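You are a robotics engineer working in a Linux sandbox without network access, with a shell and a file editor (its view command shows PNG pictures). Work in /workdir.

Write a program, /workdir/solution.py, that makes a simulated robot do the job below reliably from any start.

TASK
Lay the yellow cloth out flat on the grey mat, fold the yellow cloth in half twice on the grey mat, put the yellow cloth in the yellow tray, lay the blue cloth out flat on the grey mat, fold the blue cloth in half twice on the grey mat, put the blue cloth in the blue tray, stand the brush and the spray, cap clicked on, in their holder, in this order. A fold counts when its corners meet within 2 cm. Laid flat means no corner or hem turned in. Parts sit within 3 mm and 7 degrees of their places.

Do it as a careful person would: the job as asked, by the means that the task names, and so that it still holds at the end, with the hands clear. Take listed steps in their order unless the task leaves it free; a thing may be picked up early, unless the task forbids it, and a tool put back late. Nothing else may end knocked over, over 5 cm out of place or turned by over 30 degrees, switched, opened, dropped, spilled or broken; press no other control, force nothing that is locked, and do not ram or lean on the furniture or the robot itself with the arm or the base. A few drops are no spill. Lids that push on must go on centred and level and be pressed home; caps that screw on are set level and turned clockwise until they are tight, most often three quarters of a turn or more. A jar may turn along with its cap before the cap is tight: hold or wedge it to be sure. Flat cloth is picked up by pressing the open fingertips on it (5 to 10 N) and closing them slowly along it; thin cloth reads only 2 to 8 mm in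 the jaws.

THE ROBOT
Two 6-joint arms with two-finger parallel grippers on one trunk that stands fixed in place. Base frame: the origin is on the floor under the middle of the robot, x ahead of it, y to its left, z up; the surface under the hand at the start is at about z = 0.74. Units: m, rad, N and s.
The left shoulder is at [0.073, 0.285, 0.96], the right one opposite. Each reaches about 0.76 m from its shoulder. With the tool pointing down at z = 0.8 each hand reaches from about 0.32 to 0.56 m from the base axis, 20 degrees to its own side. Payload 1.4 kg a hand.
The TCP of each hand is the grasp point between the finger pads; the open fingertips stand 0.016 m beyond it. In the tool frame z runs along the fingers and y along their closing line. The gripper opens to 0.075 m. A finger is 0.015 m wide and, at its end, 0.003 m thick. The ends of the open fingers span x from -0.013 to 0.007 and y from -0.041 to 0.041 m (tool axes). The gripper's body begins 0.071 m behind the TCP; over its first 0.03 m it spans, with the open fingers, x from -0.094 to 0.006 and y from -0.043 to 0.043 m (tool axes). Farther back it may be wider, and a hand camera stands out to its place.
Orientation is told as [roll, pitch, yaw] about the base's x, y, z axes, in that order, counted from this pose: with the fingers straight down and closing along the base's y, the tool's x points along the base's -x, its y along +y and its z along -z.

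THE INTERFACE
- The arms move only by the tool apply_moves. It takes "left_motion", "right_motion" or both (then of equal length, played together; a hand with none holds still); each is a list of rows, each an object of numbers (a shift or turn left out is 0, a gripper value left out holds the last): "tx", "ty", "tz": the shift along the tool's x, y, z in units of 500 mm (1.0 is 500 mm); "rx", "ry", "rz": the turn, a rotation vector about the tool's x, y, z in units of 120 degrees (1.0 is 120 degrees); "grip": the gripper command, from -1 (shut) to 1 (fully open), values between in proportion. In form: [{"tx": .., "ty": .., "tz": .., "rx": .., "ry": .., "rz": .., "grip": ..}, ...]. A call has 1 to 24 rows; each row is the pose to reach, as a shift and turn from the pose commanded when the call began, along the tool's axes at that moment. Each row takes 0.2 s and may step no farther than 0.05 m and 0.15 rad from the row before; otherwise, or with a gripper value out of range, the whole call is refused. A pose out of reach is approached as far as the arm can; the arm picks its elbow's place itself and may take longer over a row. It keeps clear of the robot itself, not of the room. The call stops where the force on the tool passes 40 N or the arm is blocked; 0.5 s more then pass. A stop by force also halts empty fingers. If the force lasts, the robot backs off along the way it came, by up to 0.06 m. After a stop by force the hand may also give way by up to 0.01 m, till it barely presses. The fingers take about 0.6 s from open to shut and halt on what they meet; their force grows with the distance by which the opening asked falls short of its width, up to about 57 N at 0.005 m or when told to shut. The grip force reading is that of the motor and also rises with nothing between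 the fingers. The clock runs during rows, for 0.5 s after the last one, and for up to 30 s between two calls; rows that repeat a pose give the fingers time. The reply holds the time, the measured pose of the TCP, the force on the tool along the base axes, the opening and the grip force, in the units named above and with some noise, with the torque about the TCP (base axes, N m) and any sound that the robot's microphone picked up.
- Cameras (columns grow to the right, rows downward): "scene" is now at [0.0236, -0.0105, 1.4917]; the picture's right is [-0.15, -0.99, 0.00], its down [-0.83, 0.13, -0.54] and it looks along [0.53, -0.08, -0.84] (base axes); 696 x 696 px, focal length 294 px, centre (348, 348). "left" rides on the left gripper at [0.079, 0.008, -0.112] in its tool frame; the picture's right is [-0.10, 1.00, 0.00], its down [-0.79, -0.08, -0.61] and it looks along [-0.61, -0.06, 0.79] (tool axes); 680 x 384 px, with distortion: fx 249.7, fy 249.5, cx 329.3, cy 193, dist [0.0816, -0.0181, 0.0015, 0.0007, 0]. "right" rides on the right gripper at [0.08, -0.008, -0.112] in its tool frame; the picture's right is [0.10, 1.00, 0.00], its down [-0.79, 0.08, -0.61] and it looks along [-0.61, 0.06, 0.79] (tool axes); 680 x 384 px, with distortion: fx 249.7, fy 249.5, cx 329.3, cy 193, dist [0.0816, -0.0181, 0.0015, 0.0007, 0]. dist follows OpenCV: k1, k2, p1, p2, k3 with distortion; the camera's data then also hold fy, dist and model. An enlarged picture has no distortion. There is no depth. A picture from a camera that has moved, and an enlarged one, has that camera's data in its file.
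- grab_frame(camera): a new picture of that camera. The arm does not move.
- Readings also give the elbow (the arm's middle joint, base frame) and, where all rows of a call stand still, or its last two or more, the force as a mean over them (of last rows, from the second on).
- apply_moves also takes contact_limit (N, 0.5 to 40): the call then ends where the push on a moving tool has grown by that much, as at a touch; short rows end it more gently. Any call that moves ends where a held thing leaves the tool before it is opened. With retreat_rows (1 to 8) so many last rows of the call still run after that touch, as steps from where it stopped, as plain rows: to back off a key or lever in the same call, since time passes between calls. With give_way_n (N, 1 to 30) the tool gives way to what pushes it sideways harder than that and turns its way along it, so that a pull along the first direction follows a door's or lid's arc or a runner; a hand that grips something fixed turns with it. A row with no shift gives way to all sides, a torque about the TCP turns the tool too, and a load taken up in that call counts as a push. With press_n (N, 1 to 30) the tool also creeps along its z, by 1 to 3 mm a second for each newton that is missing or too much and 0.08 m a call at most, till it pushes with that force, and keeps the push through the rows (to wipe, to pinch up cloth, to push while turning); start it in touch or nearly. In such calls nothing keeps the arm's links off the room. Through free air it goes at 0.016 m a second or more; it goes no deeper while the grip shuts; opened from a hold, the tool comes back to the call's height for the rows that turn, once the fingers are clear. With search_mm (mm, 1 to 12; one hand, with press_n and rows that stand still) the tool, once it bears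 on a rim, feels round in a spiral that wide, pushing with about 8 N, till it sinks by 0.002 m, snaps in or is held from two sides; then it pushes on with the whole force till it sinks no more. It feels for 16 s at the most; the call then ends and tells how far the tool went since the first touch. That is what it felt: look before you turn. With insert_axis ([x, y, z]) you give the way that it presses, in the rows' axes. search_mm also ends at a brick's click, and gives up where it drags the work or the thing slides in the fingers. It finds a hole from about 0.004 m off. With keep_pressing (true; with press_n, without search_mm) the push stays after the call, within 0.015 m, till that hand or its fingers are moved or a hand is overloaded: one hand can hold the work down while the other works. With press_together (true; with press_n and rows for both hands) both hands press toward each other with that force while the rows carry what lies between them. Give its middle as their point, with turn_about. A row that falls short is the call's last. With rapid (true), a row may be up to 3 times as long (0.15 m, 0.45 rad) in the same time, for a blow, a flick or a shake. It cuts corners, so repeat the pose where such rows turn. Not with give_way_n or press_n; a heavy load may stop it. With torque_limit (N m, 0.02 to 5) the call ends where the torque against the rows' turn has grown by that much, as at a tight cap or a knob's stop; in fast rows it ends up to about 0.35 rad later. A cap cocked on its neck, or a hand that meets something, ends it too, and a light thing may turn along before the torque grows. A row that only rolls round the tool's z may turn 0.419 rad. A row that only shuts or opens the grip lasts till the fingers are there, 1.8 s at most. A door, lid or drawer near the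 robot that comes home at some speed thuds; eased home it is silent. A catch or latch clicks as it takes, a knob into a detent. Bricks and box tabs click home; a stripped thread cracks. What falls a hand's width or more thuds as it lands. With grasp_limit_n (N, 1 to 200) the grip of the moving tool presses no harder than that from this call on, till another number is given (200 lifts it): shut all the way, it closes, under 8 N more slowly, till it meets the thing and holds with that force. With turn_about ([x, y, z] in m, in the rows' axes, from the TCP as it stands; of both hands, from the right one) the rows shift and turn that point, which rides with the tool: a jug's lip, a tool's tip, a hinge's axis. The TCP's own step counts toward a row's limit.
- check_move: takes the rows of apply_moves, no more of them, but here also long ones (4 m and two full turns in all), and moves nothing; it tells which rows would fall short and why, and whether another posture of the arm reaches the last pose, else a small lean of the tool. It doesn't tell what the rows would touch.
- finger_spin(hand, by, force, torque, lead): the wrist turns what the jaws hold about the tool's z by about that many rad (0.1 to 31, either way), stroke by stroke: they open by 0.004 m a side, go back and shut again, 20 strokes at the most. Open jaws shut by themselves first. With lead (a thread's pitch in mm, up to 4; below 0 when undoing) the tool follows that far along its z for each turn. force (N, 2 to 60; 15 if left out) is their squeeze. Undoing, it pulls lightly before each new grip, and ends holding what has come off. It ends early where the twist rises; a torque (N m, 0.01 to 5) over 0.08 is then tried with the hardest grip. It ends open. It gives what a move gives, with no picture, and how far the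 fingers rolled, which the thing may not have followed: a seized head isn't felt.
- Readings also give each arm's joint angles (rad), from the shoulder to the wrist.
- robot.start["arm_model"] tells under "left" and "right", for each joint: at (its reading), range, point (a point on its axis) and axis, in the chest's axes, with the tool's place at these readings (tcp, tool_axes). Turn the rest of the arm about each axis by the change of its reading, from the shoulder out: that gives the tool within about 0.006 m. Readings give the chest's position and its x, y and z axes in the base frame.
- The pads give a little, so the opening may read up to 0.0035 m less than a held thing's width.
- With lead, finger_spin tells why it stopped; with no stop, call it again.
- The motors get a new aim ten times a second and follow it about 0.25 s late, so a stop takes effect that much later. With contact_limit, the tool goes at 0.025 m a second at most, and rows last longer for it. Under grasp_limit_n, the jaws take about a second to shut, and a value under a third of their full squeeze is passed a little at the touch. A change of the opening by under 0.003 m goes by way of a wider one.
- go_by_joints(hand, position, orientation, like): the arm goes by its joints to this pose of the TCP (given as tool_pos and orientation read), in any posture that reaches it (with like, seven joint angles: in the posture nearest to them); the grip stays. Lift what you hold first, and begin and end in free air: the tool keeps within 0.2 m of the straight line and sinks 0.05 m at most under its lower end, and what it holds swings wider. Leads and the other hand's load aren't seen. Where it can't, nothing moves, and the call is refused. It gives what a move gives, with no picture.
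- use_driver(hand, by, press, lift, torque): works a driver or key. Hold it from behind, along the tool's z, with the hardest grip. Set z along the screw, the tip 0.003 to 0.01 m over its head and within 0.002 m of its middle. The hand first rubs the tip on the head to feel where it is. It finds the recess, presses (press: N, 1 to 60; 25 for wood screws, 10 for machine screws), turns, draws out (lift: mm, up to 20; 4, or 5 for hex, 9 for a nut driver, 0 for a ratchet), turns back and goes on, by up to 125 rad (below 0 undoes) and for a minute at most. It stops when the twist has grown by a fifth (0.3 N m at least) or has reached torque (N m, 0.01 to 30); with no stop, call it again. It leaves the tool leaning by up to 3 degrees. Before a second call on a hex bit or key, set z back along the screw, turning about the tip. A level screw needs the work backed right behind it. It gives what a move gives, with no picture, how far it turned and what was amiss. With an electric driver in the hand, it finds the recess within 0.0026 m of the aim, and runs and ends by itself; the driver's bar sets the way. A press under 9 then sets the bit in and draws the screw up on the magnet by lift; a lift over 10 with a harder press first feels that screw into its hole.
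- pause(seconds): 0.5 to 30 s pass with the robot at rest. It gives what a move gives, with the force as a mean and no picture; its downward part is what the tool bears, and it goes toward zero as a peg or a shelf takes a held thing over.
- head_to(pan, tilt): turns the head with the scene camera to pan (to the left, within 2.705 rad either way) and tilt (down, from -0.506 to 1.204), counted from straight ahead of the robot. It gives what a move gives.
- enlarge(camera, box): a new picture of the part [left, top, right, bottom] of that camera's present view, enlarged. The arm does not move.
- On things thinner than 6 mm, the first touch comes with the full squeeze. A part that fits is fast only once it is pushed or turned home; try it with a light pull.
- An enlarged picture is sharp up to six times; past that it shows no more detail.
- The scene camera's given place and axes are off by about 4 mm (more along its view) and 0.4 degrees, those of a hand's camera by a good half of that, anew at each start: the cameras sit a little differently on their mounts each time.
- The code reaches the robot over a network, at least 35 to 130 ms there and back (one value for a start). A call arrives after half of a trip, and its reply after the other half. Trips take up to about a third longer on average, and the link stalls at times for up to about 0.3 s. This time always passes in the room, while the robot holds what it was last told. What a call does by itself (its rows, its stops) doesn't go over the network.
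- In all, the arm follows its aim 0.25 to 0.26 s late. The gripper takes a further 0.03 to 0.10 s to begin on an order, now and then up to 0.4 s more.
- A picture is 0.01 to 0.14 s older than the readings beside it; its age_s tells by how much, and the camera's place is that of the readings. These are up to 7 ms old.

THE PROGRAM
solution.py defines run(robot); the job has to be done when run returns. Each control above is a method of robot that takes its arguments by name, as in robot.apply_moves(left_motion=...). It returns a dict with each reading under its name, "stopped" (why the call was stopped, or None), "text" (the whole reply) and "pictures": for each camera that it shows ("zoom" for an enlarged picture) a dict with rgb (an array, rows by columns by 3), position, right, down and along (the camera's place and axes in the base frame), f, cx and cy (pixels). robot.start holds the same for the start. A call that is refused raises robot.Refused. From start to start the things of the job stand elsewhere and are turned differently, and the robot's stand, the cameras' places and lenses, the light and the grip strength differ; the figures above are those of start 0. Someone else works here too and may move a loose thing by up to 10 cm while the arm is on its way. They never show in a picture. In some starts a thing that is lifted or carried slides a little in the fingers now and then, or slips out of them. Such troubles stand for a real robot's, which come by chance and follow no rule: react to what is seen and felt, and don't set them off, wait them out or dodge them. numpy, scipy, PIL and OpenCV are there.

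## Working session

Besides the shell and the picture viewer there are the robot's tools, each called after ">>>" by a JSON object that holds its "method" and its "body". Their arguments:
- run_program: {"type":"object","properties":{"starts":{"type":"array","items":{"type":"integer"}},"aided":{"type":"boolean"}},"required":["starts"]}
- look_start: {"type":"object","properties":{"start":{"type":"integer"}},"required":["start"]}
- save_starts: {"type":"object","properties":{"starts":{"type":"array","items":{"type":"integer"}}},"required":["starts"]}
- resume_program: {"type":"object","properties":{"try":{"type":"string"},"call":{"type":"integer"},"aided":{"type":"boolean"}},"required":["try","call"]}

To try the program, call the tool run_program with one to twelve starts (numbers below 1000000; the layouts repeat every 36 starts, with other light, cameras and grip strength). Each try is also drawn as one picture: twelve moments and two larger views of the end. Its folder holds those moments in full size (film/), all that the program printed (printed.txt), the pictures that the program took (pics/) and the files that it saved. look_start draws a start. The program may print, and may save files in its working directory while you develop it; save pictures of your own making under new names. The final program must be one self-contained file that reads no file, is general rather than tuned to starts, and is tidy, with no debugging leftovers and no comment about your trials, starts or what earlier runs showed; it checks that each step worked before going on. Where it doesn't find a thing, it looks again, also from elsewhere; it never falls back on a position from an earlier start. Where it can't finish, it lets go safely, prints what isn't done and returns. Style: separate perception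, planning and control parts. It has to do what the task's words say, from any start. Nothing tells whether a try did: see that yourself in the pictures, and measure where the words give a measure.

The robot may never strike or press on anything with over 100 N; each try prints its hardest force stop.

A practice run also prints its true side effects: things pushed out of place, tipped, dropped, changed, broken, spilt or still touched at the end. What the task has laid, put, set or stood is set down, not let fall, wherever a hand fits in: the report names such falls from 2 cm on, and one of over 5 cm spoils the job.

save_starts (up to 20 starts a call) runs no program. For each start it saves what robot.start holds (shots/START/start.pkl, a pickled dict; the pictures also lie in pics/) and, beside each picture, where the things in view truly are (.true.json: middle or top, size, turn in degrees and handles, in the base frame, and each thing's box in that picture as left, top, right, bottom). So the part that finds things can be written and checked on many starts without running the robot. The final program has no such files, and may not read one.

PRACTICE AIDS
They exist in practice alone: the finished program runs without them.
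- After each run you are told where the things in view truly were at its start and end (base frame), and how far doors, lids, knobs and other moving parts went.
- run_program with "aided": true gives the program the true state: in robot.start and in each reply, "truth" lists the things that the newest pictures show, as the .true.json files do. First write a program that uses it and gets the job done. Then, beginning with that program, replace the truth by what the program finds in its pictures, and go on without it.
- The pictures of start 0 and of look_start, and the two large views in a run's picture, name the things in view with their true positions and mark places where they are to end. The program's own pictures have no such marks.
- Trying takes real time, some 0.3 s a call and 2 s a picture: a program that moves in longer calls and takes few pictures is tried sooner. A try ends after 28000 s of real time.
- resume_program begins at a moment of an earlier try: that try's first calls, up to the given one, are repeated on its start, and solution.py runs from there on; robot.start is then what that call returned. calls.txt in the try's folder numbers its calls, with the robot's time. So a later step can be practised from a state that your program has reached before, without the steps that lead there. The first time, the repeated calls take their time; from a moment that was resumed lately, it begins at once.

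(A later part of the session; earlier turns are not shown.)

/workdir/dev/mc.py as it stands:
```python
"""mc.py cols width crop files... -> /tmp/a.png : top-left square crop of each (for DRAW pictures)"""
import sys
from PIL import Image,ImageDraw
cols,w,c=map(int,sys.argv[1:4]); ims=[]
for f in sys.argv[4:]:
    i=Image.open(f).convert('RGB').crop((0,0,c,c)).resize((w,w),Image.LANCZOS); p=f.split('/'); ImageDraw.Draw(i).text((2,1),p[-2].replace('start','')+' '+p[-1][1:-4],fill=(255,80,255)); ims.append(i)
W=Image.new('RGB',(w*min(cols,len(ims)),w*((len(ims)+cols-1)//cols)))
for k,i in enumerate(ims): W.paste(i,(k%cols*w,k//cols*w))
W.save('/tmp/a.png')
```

View /tmp/a.jpg

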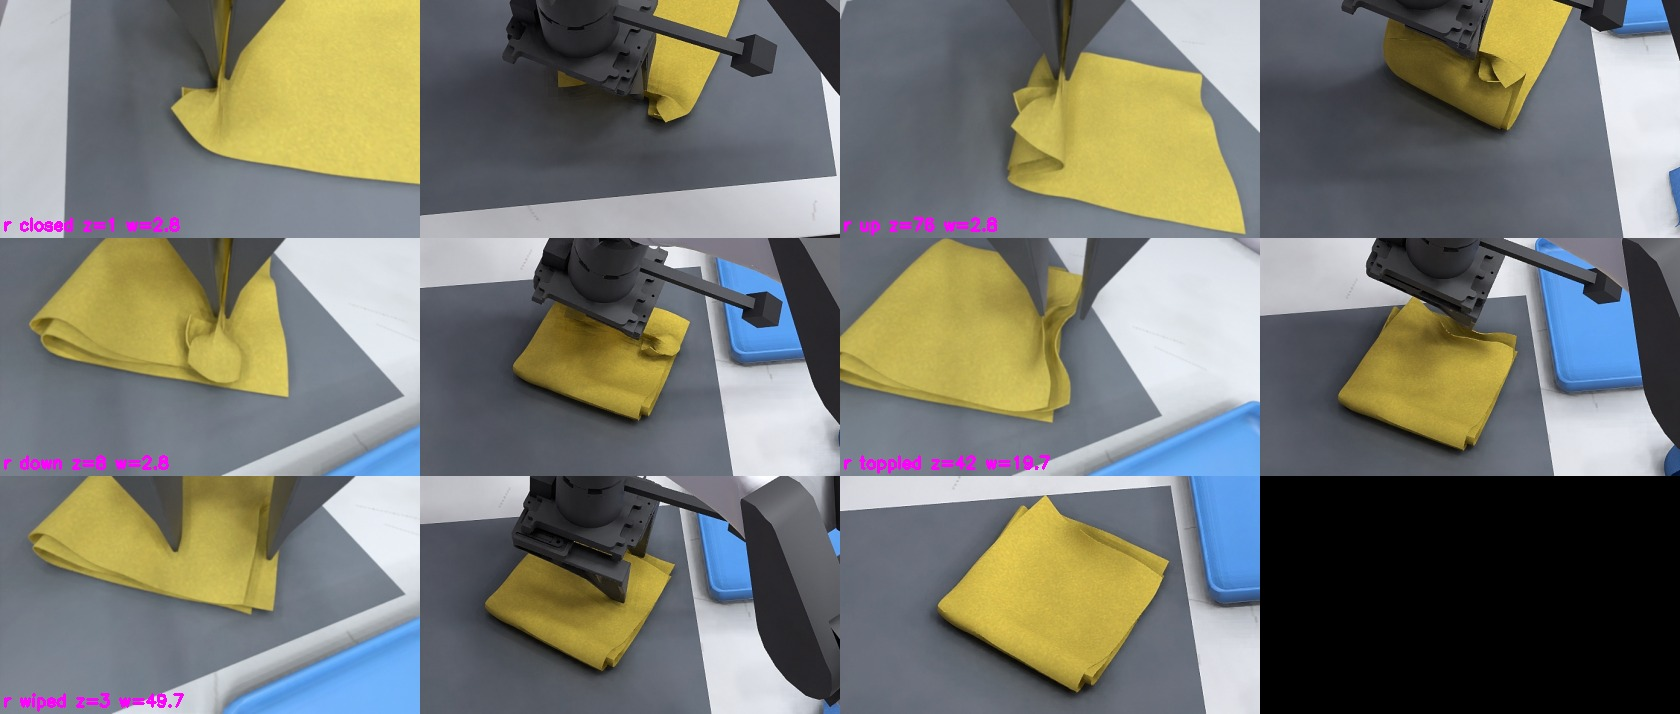

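```bash
cd /workdir; grep -h -B8 "SEEN.* fold1" runs/061_*/log.txt | grep "SEEN" | sed 's/tips.*//; s/SEEN //' | paste - - | cut -c1-200; python3 dev/mc.py 8 220 660 runs/061_*/d*_fold1.jpg
```

```text
blue fold1 d009 A=324 len [124, 255, 128, 259] cgap [2, 1, 5, 4] hgap 8 	blue fold1 d047 A=323 len [256, 122, 258, 132] cgap [4, 6, 5, 7] hgap 6 
yellow fold1 d023 A=332 len [270, 126, 257, 127] cgap [9, 8, 4, 2] hgap 3 	yellow fold1 d049 A=312 len [129, 260, 121, 246] cgap [5, 6, 5, 3] hgap 6 
blue fold1 d027 A=324 len [129, 249, 124, 263] cgap [6, 1, 1, 2] hgap 6 	yellow fold1 d011 A=327 len [259, 128, 255, 126] cgap [1, 6, 2, 2] hgap 8 
yellow skim d023 A=631 len [249, 255, 253, 248] cgap [8, 7, 1, 1] hgap 4 	yellow fold1 d025 A=326 len [265, 126, 251, 129] cgap [8, 4, 0, 1] hgap 3 
blue fold1 d015 A=329 len [130, 257, 127, 255] cgap [6, 3, 1, 2] hgap 3 	blue fold1 d027 A=328 len [130, 256, 128, 255] cgap [8, 2, 1, 2] hgap 3 
blue fold1 d051 A=328 len [131, 250, 128, 259] cgap [2, 1, 2, 3] hgap 3 	blue stretch d011 A=623 len [245, 248, 257, 250] cgap [5, 0, 4, 5] hgap 4 
blue fold1 d013 A=317 len [121, 257, 128, 249] cgap [0, 5, 0, 3] hgap 3 	blue stretch d039 A=630 len [255, 248, 250, 253] cgap [3, 1, 6, 3] hgap 4 
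blue fold1 d041 A=329 len [127, 254, 128, 262] cgap [2, 3, 0, 4] hgap 3 	yellow fold1 d021 A=338 len [259, 128, 259, 133] cgap [3, 2, 2, 2] hgap 2 
yellow skim d029 A=627 len [254, 252, 243, 253] cgap [1, 4, 1, 1] hgap 4 	yellow fold1 d031 A=336 len [258, 130, 255, 131] cgap [2, 3, 2, 2] hgap 3 
yellow fold1 d047 A=336 len [255, 133, 254, 131] cgap [2, 4, 0, 3] hgap 4 	blue fold1 d037 A=308 len [127, 250, 114, 262] cgap [14, 1, 5, 5] hgap 9 
blue stretch d049 A=639 len [255, 253, 249, 254] cgap [3, 4, 6, 2] hgap 3 	blue fold1 d051 A=313 len [130, 249, 116, 269] cgap [22, 1, 1, 9] hgap 16 
blue fold1 d063 A=322 len [258, 122, 256, 129] cgap [1, 5, 0, 4] hgap 2 	blue fold1 d025 A=315 len [260, 122, 256, 124] cgap [5, 2, 6, 4] hgap 6 
blue fold1 d047 A=315 len [121, 252, 125, 262] cgap [7, 3, 1, 9] hgap 5 	blue fold1 d059 A=316 len [122, 257, 122, 258] cgap [4, 2, 3, 2] hgap 4 
blue fold1 d029 A=301 len [130, 258, 113, 252] cgap [3, 8, 17, 10] hgap 11 	blue fold1 d057 A=317 len [126, 255, 123, 256] cgap [4, 4, 2, 7] hgap 5 
```

View /tmp/a.png

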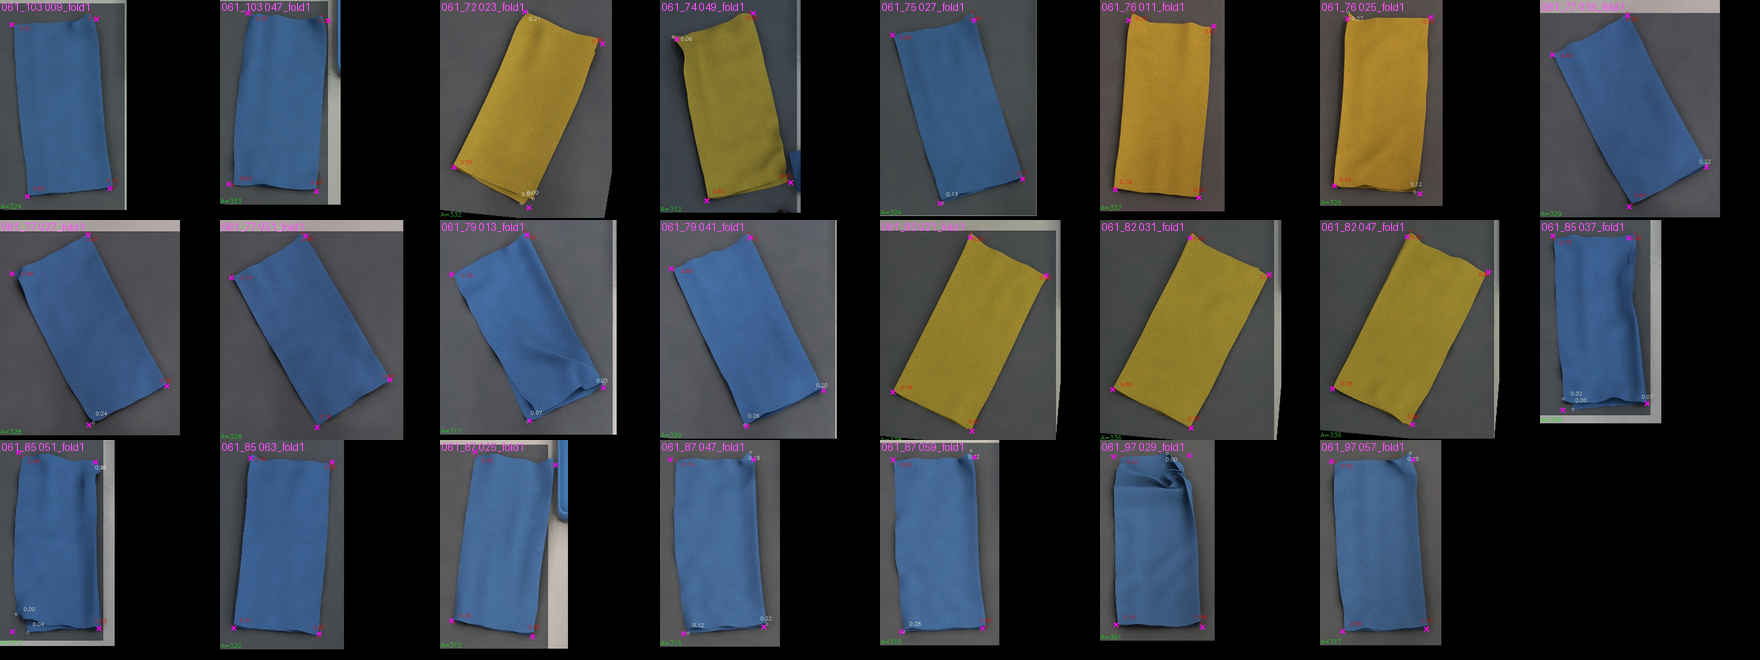

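```bash
cd /workdir; cat dev/hist.py; python3 dev/hist.py 061; cat dev/seq.py; cat dev/t_feas.py
```

```text
import sys,glob,re
for d in sorted(glob.glob(f'/workdir/runs/{sys.argv[1]}_start*'),key=lambda d:int(d.split('start')[1].split('_')[0])):
    out=[]
    for l in open(d+'/log.txt'):
        m=re.match(r'SEEN (\w+) (\w+) d(\d+) A=(\d+).*t=(\d+)',l)
        if m: out.append(f"{m[2][:11]}:{m[4]}")
        elif l.startswith('STATE') and l[6]!='0': out[-1]+='='+'LFHQS'[int(l[6])]
        elif l.startswith('FORCED'): out[-1]+='!'
        elif l.startswith(('FAILED','DONE','Traceback')): out.append(l.strip()[:34])
        elif 'DISTURBED' in l: out.append('DIST')
        elif 'flaps' in l: out.append('<'+''.join(re.findall(r'flaps (\w)\w+ \[(.*?)\]',l)[0]).replace('.','')+'>')
        elif l.startswith('   !') and 'left the tool' not in l: out.append('{'+l[5:50].strip()+'}')
    print(d.split('start')[1],' '.join(out))
72 heap:294 drag:564 stretch:562 hang:635 corner_wipe:634 turn:521 corner_wipe:519 {132 apply_moves stopped in row 5 (right hand)} hang:593 stretch:624 stretch:637=F fold1:332=H fold2:180 {212 apply_moves left hand out of reach, appro} skim:195 {257 apply_moves stopped in row 2 (left hand):} skim:362 skim:584 stretch:583 hang:581 stretch:578 hang:607 stretch:599 corner_wipe:596 corner_wipe:591 hang:578 stretch:589 corner_wipe:585 corner_wipe:581 hang:520 stretch:601 stretch:596 corner_wipe:589 stretch:593 corner_wipe:589 hang:561 stretch:603 stretch:601 FAILED time
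74 heap:264 drag:590 shift:600 stretch:615 corner_wipe:612 turn:487 corner_wipe:485 hang:607 stretch:604 corner_wipe:603 hang:473 {184 apply_moves None ['heard: thud, thud, thu} drag:247 skim:292 skim:307 drag:191 skim:353 skim:401 {334 apply_moves stopped in row 5 (right hand)} hang:548 hang:599 stretch:606 corner_wipe:616 corner_wipe:623 shift:632=F fold1:312=H skim:354 skim:384 hang:370 skim:474 FAILED time
75 heap:177 drag:225 skim:439 hang:629 corner_pull:599 corner_wipe:601 turn:497 hang:593 stretch:613 {168 apply_moves right hand out of reach, appr} stretch:615 hang:612 stretch:629=F fold1:324=H {234 apply_moves right hand out of reach, appr} fold2:181 {250 apply_moves right hand out of reach, appr} skim:419 hang:599 stretch:599 corner_wipe:606 hang:539 hang:636 corner_wipe:626 {366 apply_moves right hand out of reach, appr} {367 apply_moves right hand out of reach, appr} {368 apply_moves right hand out of reach, appr} stretch:635 turn:553 corner_wipe:551 hang:599 stretch:631 corner_wipe:628 hang:596 stretch:625 hang:576 hang:557 stretch:609 stretch:621 corner_wipe:618 FAILED time
76 heap:307 drag:509 hang:620 stretch:637=F fold1:327=H fold2:187 {134 apply_moves left hand out of reach, appro} skim:371 skim:273 skim:348 skim:631=F fold1:326=H fold2:179 skim:178 skim:249 skim:501 hang:478 hang:602 hang:622 stretch:642 corner_wipe:638 turn:552 corner_wipe:554 hang:605 stretch:622 corner_wipe:618 stretch:635 corner_pull:614 turn:494 hang:594 FAILED time
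77 heap:181 drag:246 skim:540 hang:625 stretch:638 corner_wipe:636=F fold1:329=H fold2:192 skim:178 skim:502 hang:621=F fold1:328=H fold2:178 skim:199 skim:534 hang:511 stretch:520 {325 apply_moves right hand out of reach, appr} {326 apply_moves left hand out of reach, appro} {327 apply_moves left hand out of reach, appro} {328 apply_moves left hand out of reach, appro} {329 apply_moves left hand out of reach, appro} {330 apply_moves None ['the left forearm leant} hang:599 stretch:600 corner_wipe:608 hang:640 corner_wipe:635=F fold1:328=H fold2:181 skim:253 skim:427 hang:461 stretch:455 {526 apply_moves None ['the left forearm leant} {527 apply_moves None ['the right forearm lean} hang:519 FAILED time
79 heap:198 drag:201 skim:343 skim:578 stretch:623=F fold1:317=H fold2:161 skim:436 skim:451 stretch:440 hang:486 stretch:514 hang:518 stretch:549 stretch:549 corner_wipe:547 skim:613 stretch:630=F fold1:329=H fold2:183 skim:376 skim:365 skim:627 corner_wipe:626 turn:508 corner_wipe:505 hang:582 stretch:592 stretch:595 corner_wipe:598 corner_pull:625 hang:568 FAILED time
82 heap:274 drag:287 drag:514 hang:617 stretch:620 hang:594 stretch:582 stretch:597 hang:651=F fold1:338=H fold2:189 skim:207 skim:627=F fold1:336=H fold2:185 skim:329 skim:589 {338 apply_moves right hand out of reach, appr} {339 apply_moves right hand out of reach, appr} {340 apply_moves right hand out of reach, appr} {341 apply_moves right hand out of reach, appr} stretch:579 hang:605 stretch:633=F fold1:336=H fold2:176=Q stowed:188=S DONE yellow [#428 t=680.6 real=745 heap:177 drag:239 skim:526 {494 apply_moves right hand out of reach, appr} {495 apply_moves right hand out of reach, appr} {496 apply_moves right hand out of reach, appr} stretch:523 hang:625 FAILED time
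85 heap:178 drag:165 skim:273 skim:230 skim:282 skim:279 drag:438 hang:392 hang:601 skim:596 stretch:609 corner_wipe:608 corner_pull:602 hang:622 stretch:629 corner_wipe:628 corner_wipe:625=F fold1:308=H fold2:200 skim:403 hang:561 {383 apply_moves right hand out of reach, appr} {384 apply_moves right hand out of reach, appr} stretch:624 stretch:639=F fold1:313 skim:542 stretch:552 stretch:547 hang:579 {487 apply_moves right hand out of reach, appr} {488 apply_moves right hand out of reach, appr} stretch:641=F fold1:322=H fold2:173 FAILED time
87 heap:176 drag:195 skim:376 skim:588 {123 apply_moves right hand out of reach, appr} stretch:566 stretch:586 hang:583 hang:606 stretch:601 hang:617 stretch:631=F fold1:315=H fold2:180 skim:189 skim:310 skim:603 stretch:603 hang:607 {364 apply_moves right hand out of reach, appr} {365 apply_moves right hand out of reach, appr} stretch:613 stretch:623 shift:625=F fold1:315=H fold2:179 skim:482 hang:631 shift:631=F fold1:316=H fold2:170=Q stowed:170=S DONE blue [#539 t=865.2 real=954]
97 heap:177 drag:208 skim:262 {83 apply_moves right hand out of reach, appro} skim:244 skim:282 skim:475 stretch:475 hang:571 stretch:594 stretch:604 hang:585 stretch:583 hang:609=F fold1:301 skim:613 stretch:613 hang:597 stretch:617 stretch:622 hang:530 stretch:546 corner_wipe:556 hang:611 corner_wipe:613 corner_wipe:616 turn:481 hang:625=F fold1:317=H fold2:176 FAILED time
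99 heap:213 drag:391 DIST drag:362 DIST drag:371 DIST drag:368 DIST drag:377 DIST drag:373 DIST drag:360 DIST drag:367 DIST drag:368 DIST drag:363 DIST drag:367 DIST drag:363 DIST drag:352 DIST drag:336 DIST drag:358 DIST drag:366 DIST drag:362 DIST drag:375 DIST drag:365 DIST drag:368 DIST drag:356 DIST drag:353 DIST drag:362 DIST drag:350 DIST drag:367 DIST drag:369 DIST drag:352 DIST drag:366 DIST drag:365 DIST drag:363 DIST drag:345 DIST drag:352 DIST drag:347 DIST drag:350 DIST drag:357 DIST drag:352 DIST drag:370 DIST drag:355 DIST drag:366 DIST drag:344 DIST drag:360 DIST drag:360 DIST drag:349 DIST drag:367 DIST drag:345 DIST drag:355 DIST drag:366 DIST drag:351 DIST drag:362 DIST drag:358 DIST drag:344 DIST drag:366 DIST drag:356 DIST drag:371 DIST drag:356 DIST drag:359 DIST drag:358 DIST drag:363 DIST drag:355 DIST FAILED the blue cloth is not laid 
103 heap:164 drag:396 hang:639=F fold1:324=H fold2:174 skim:217 skim:242 skim:338 skim:331 drag:420 hang:591 stretch:603 corner_wipe:602 corner_wipe:601 turn:523 hang:576 stretch:599 stretch:599 hang:626 corner_wipe:622 shift:637=F fold1:323=H fold2:183 skim:502 hang:561 stretch:598 stretch:605 hang:552 stretch:602 stretch:613 FAILED time
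"""seq.py cols run_start[:first:count]... tangled states with the pinches that followed"""
import sys,re,glob; sys.path.insert(0,'/workdir/dev')
from S import *
def steps(d):
    out=[]
    for l in open(d+'/log.txt'):
        m=re.match(r'SEEN (\w+) (\w+) d(\d+) A=(\d+)',l)
        if m:
            if out: out[-1]['next']=m[2]; out[-1]['A2']=int(m[4])
            out.append(dict(colour=m[1],how=m[2],f=glob.glob(f'{d}/d{int(m[3])-1:03d}_*.pk')[0],A=int(m[4]),tips=[],next='',A2=0,hems=[]))
        elif l.startswith(' hem') and out: out[-1]['hems'].append(l)
        elif l.startswith(' landed') and out and not out[-1]['tips']: out[-1]['tips']=[(h,np.array([float(a),float(b)])) for h,a,b in re.findall(r'([lr]) \[\s*([-\d.]+)\s+([-\d.]+)\s*\]',l)]
    return out
def tile(s,n=260,half=0.17):
    v=LOAD(s['f']); mid=v.on_level(np.array(v.rgb.shape[1::-1])/2)[:2]; g=Grid(mid,half,2*half/n)
    im=v.sample(cv2.GaussianBlur(v.rgb,(0,0),0.8),g.points(0.002))[:n,:n]; im=np.clip(im.astype(float)**1.25*0.42,0,255).astype(np.uint8).copy()
    for h,p in s['tips']: cv2.circle(im,tuple(np.round(g.pixel(p)).astype(int).tolist()),5,(255,0,0),2)
    cv2.putText(im,f"{s['f'].split('/')[-2].replace('start','')[1:]} {s['f'].split('/')[-1][1:4]} A{s['A']} >{s['next']}",(2,12),0,0.45,(255,255,255),1); return im
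if __name__=='__main__':
    ims=[]
    for a in sys.argv[2:]:
        n,*r=a.split(':'); S=steps('/workdir/runs/'+n.replace('_','_start')); r=[int(x) for x in r] or [0,99]
        ims+=[tile(s) for s in S[r[0]:r[0]+r[1]]]
    c=int(sys.argv[1]); ims+=[ims[0]*0]*(-len(ims)%c)
    cv2.imwrite('/tmp/a.png',np.vstack([np.hstack(ims[k:k+c]) for k in range(0,len(ims),c)])[...,::-1])
"""Feasibility of the cloth plans over all layouts, with synthetic cloths."""
import sys,json,time,os
sys.path.insert(0,'/workdir/dev'); from S import *
os.chdir('/tmp')
def synth(corners):
    mid=np.mean(corners,0)
    v=View(dict(rgb=np.zeros((400,400,3),np.uint8),position=[*mid,1.74],right=[0,-1,0],down=[-1,0,0],along=[0,0,-1],f=1000,cx=200,cy=200))
    cv2.fillPoly(v.rgb,[np.round(v.project([at(c,0.002) for c in corners])*8).astype(np.int32)],(230,190,30),shift=3)
    c=find_cloth(v,'yellow'); return c,Quad(c)
def rect(mid,yaw,a,b): return np.array([mid+turned(s*[a/2,b/2],yaw) for s in SQUARE])
def layout(no):
    T={t['name']:t for t in json.load(open(f'/workdir/shots/{no}/pics/000_scene.true.json'))['things']}
    mat=Square(np.array(T['grey mat']['top'][:2]),0.0); room=Room({h:Arm(h) for h in HANDS},mat)
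    trays={s:Square(mat.place([0.14,0.272*s]),0.0) for s in (1,-1)}
    for s in trays: room.things[f't{s}']=rim_balls(trays[s])
    for n,r,h in (('screen spray',0.016,0.092),('dust brush',0.013,0.094),('spray cap',0.012,0.029)):
        if n in T: room.things[n]=column_balls(T[n]['centre'][:2],r,h)
    return mat,room,trays,T
def grid_layout(x,y):
    mat=Square(np.array([x,y]),0.0); room=Room({h:Arm(h) for h in HANDS},mat)
    trays={s:Square(mat.place([0.14,0.272*s]),0.0) for s in (1,-1)}
    for s in trays: room.things[f't{s}']=rim_balls(trays[s])
    return mat,room,trays
def ramp_of(p): return round((norm(np.mean([p.way[-9][h].tip[:2]-p.way[-7][h].tip[:2] for h in HANDS],0))+0.02)/0.11,1)
if __name__=='__main__':
  for x,y in itertools.product([float(a) for a in sys.argv[1:]],(-0.04,0.01,0.06,0.11,0.16)):
    mat,room,trays=grid_layout(x,y); t=time.time(); out=[]
    cl,q=synth(rect(mat.middle,0.02,0.25,0.25))
    for side in (1,-1):
        p=room.plan(plan_first_fold,cl,q,side); out+=['| f1',p and (int(round(np.degrees(heading(p.onward)))),ramp_of(p))]
        if not p: continue
        ends=np.mean([p.way[-3][h].tip[:2] for h in HANDS],0); mid=ends-p.onward*(0.104-0.0625)
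        p2=room.plan(plan_second_fold,mid+0.0625*p.onward,mid-0.0625*p.onward,trays[side]); out+=['f2',p2 and (int(round(np.degrees(heading(p2.onward)))),ramp_of(p2))]
        if not p2: continue
        ends=np.mean([p2.way[-3][h].tip[:2] for h in HANDS],0); mid=ends-p2.onward*(0.104-0.0625); spine=left_of(p2.onward)*np.sign(p.onward[1])
        corner=mid+0.0625*(spine+p2.onward); p3=room.plan(plan_stow,corner,-unit(spine+p2.onward),trays[side])
        out+=[(mid-mat.middle).round(2),'st',p3 and (int(round(np.degrees(heading(p3.onward)))),round(float(list(p3.pinches.values())[0].lean),1))]
    print(mat.middle,*out,f'{time.time()-t:.0f}s',flush=True)
```

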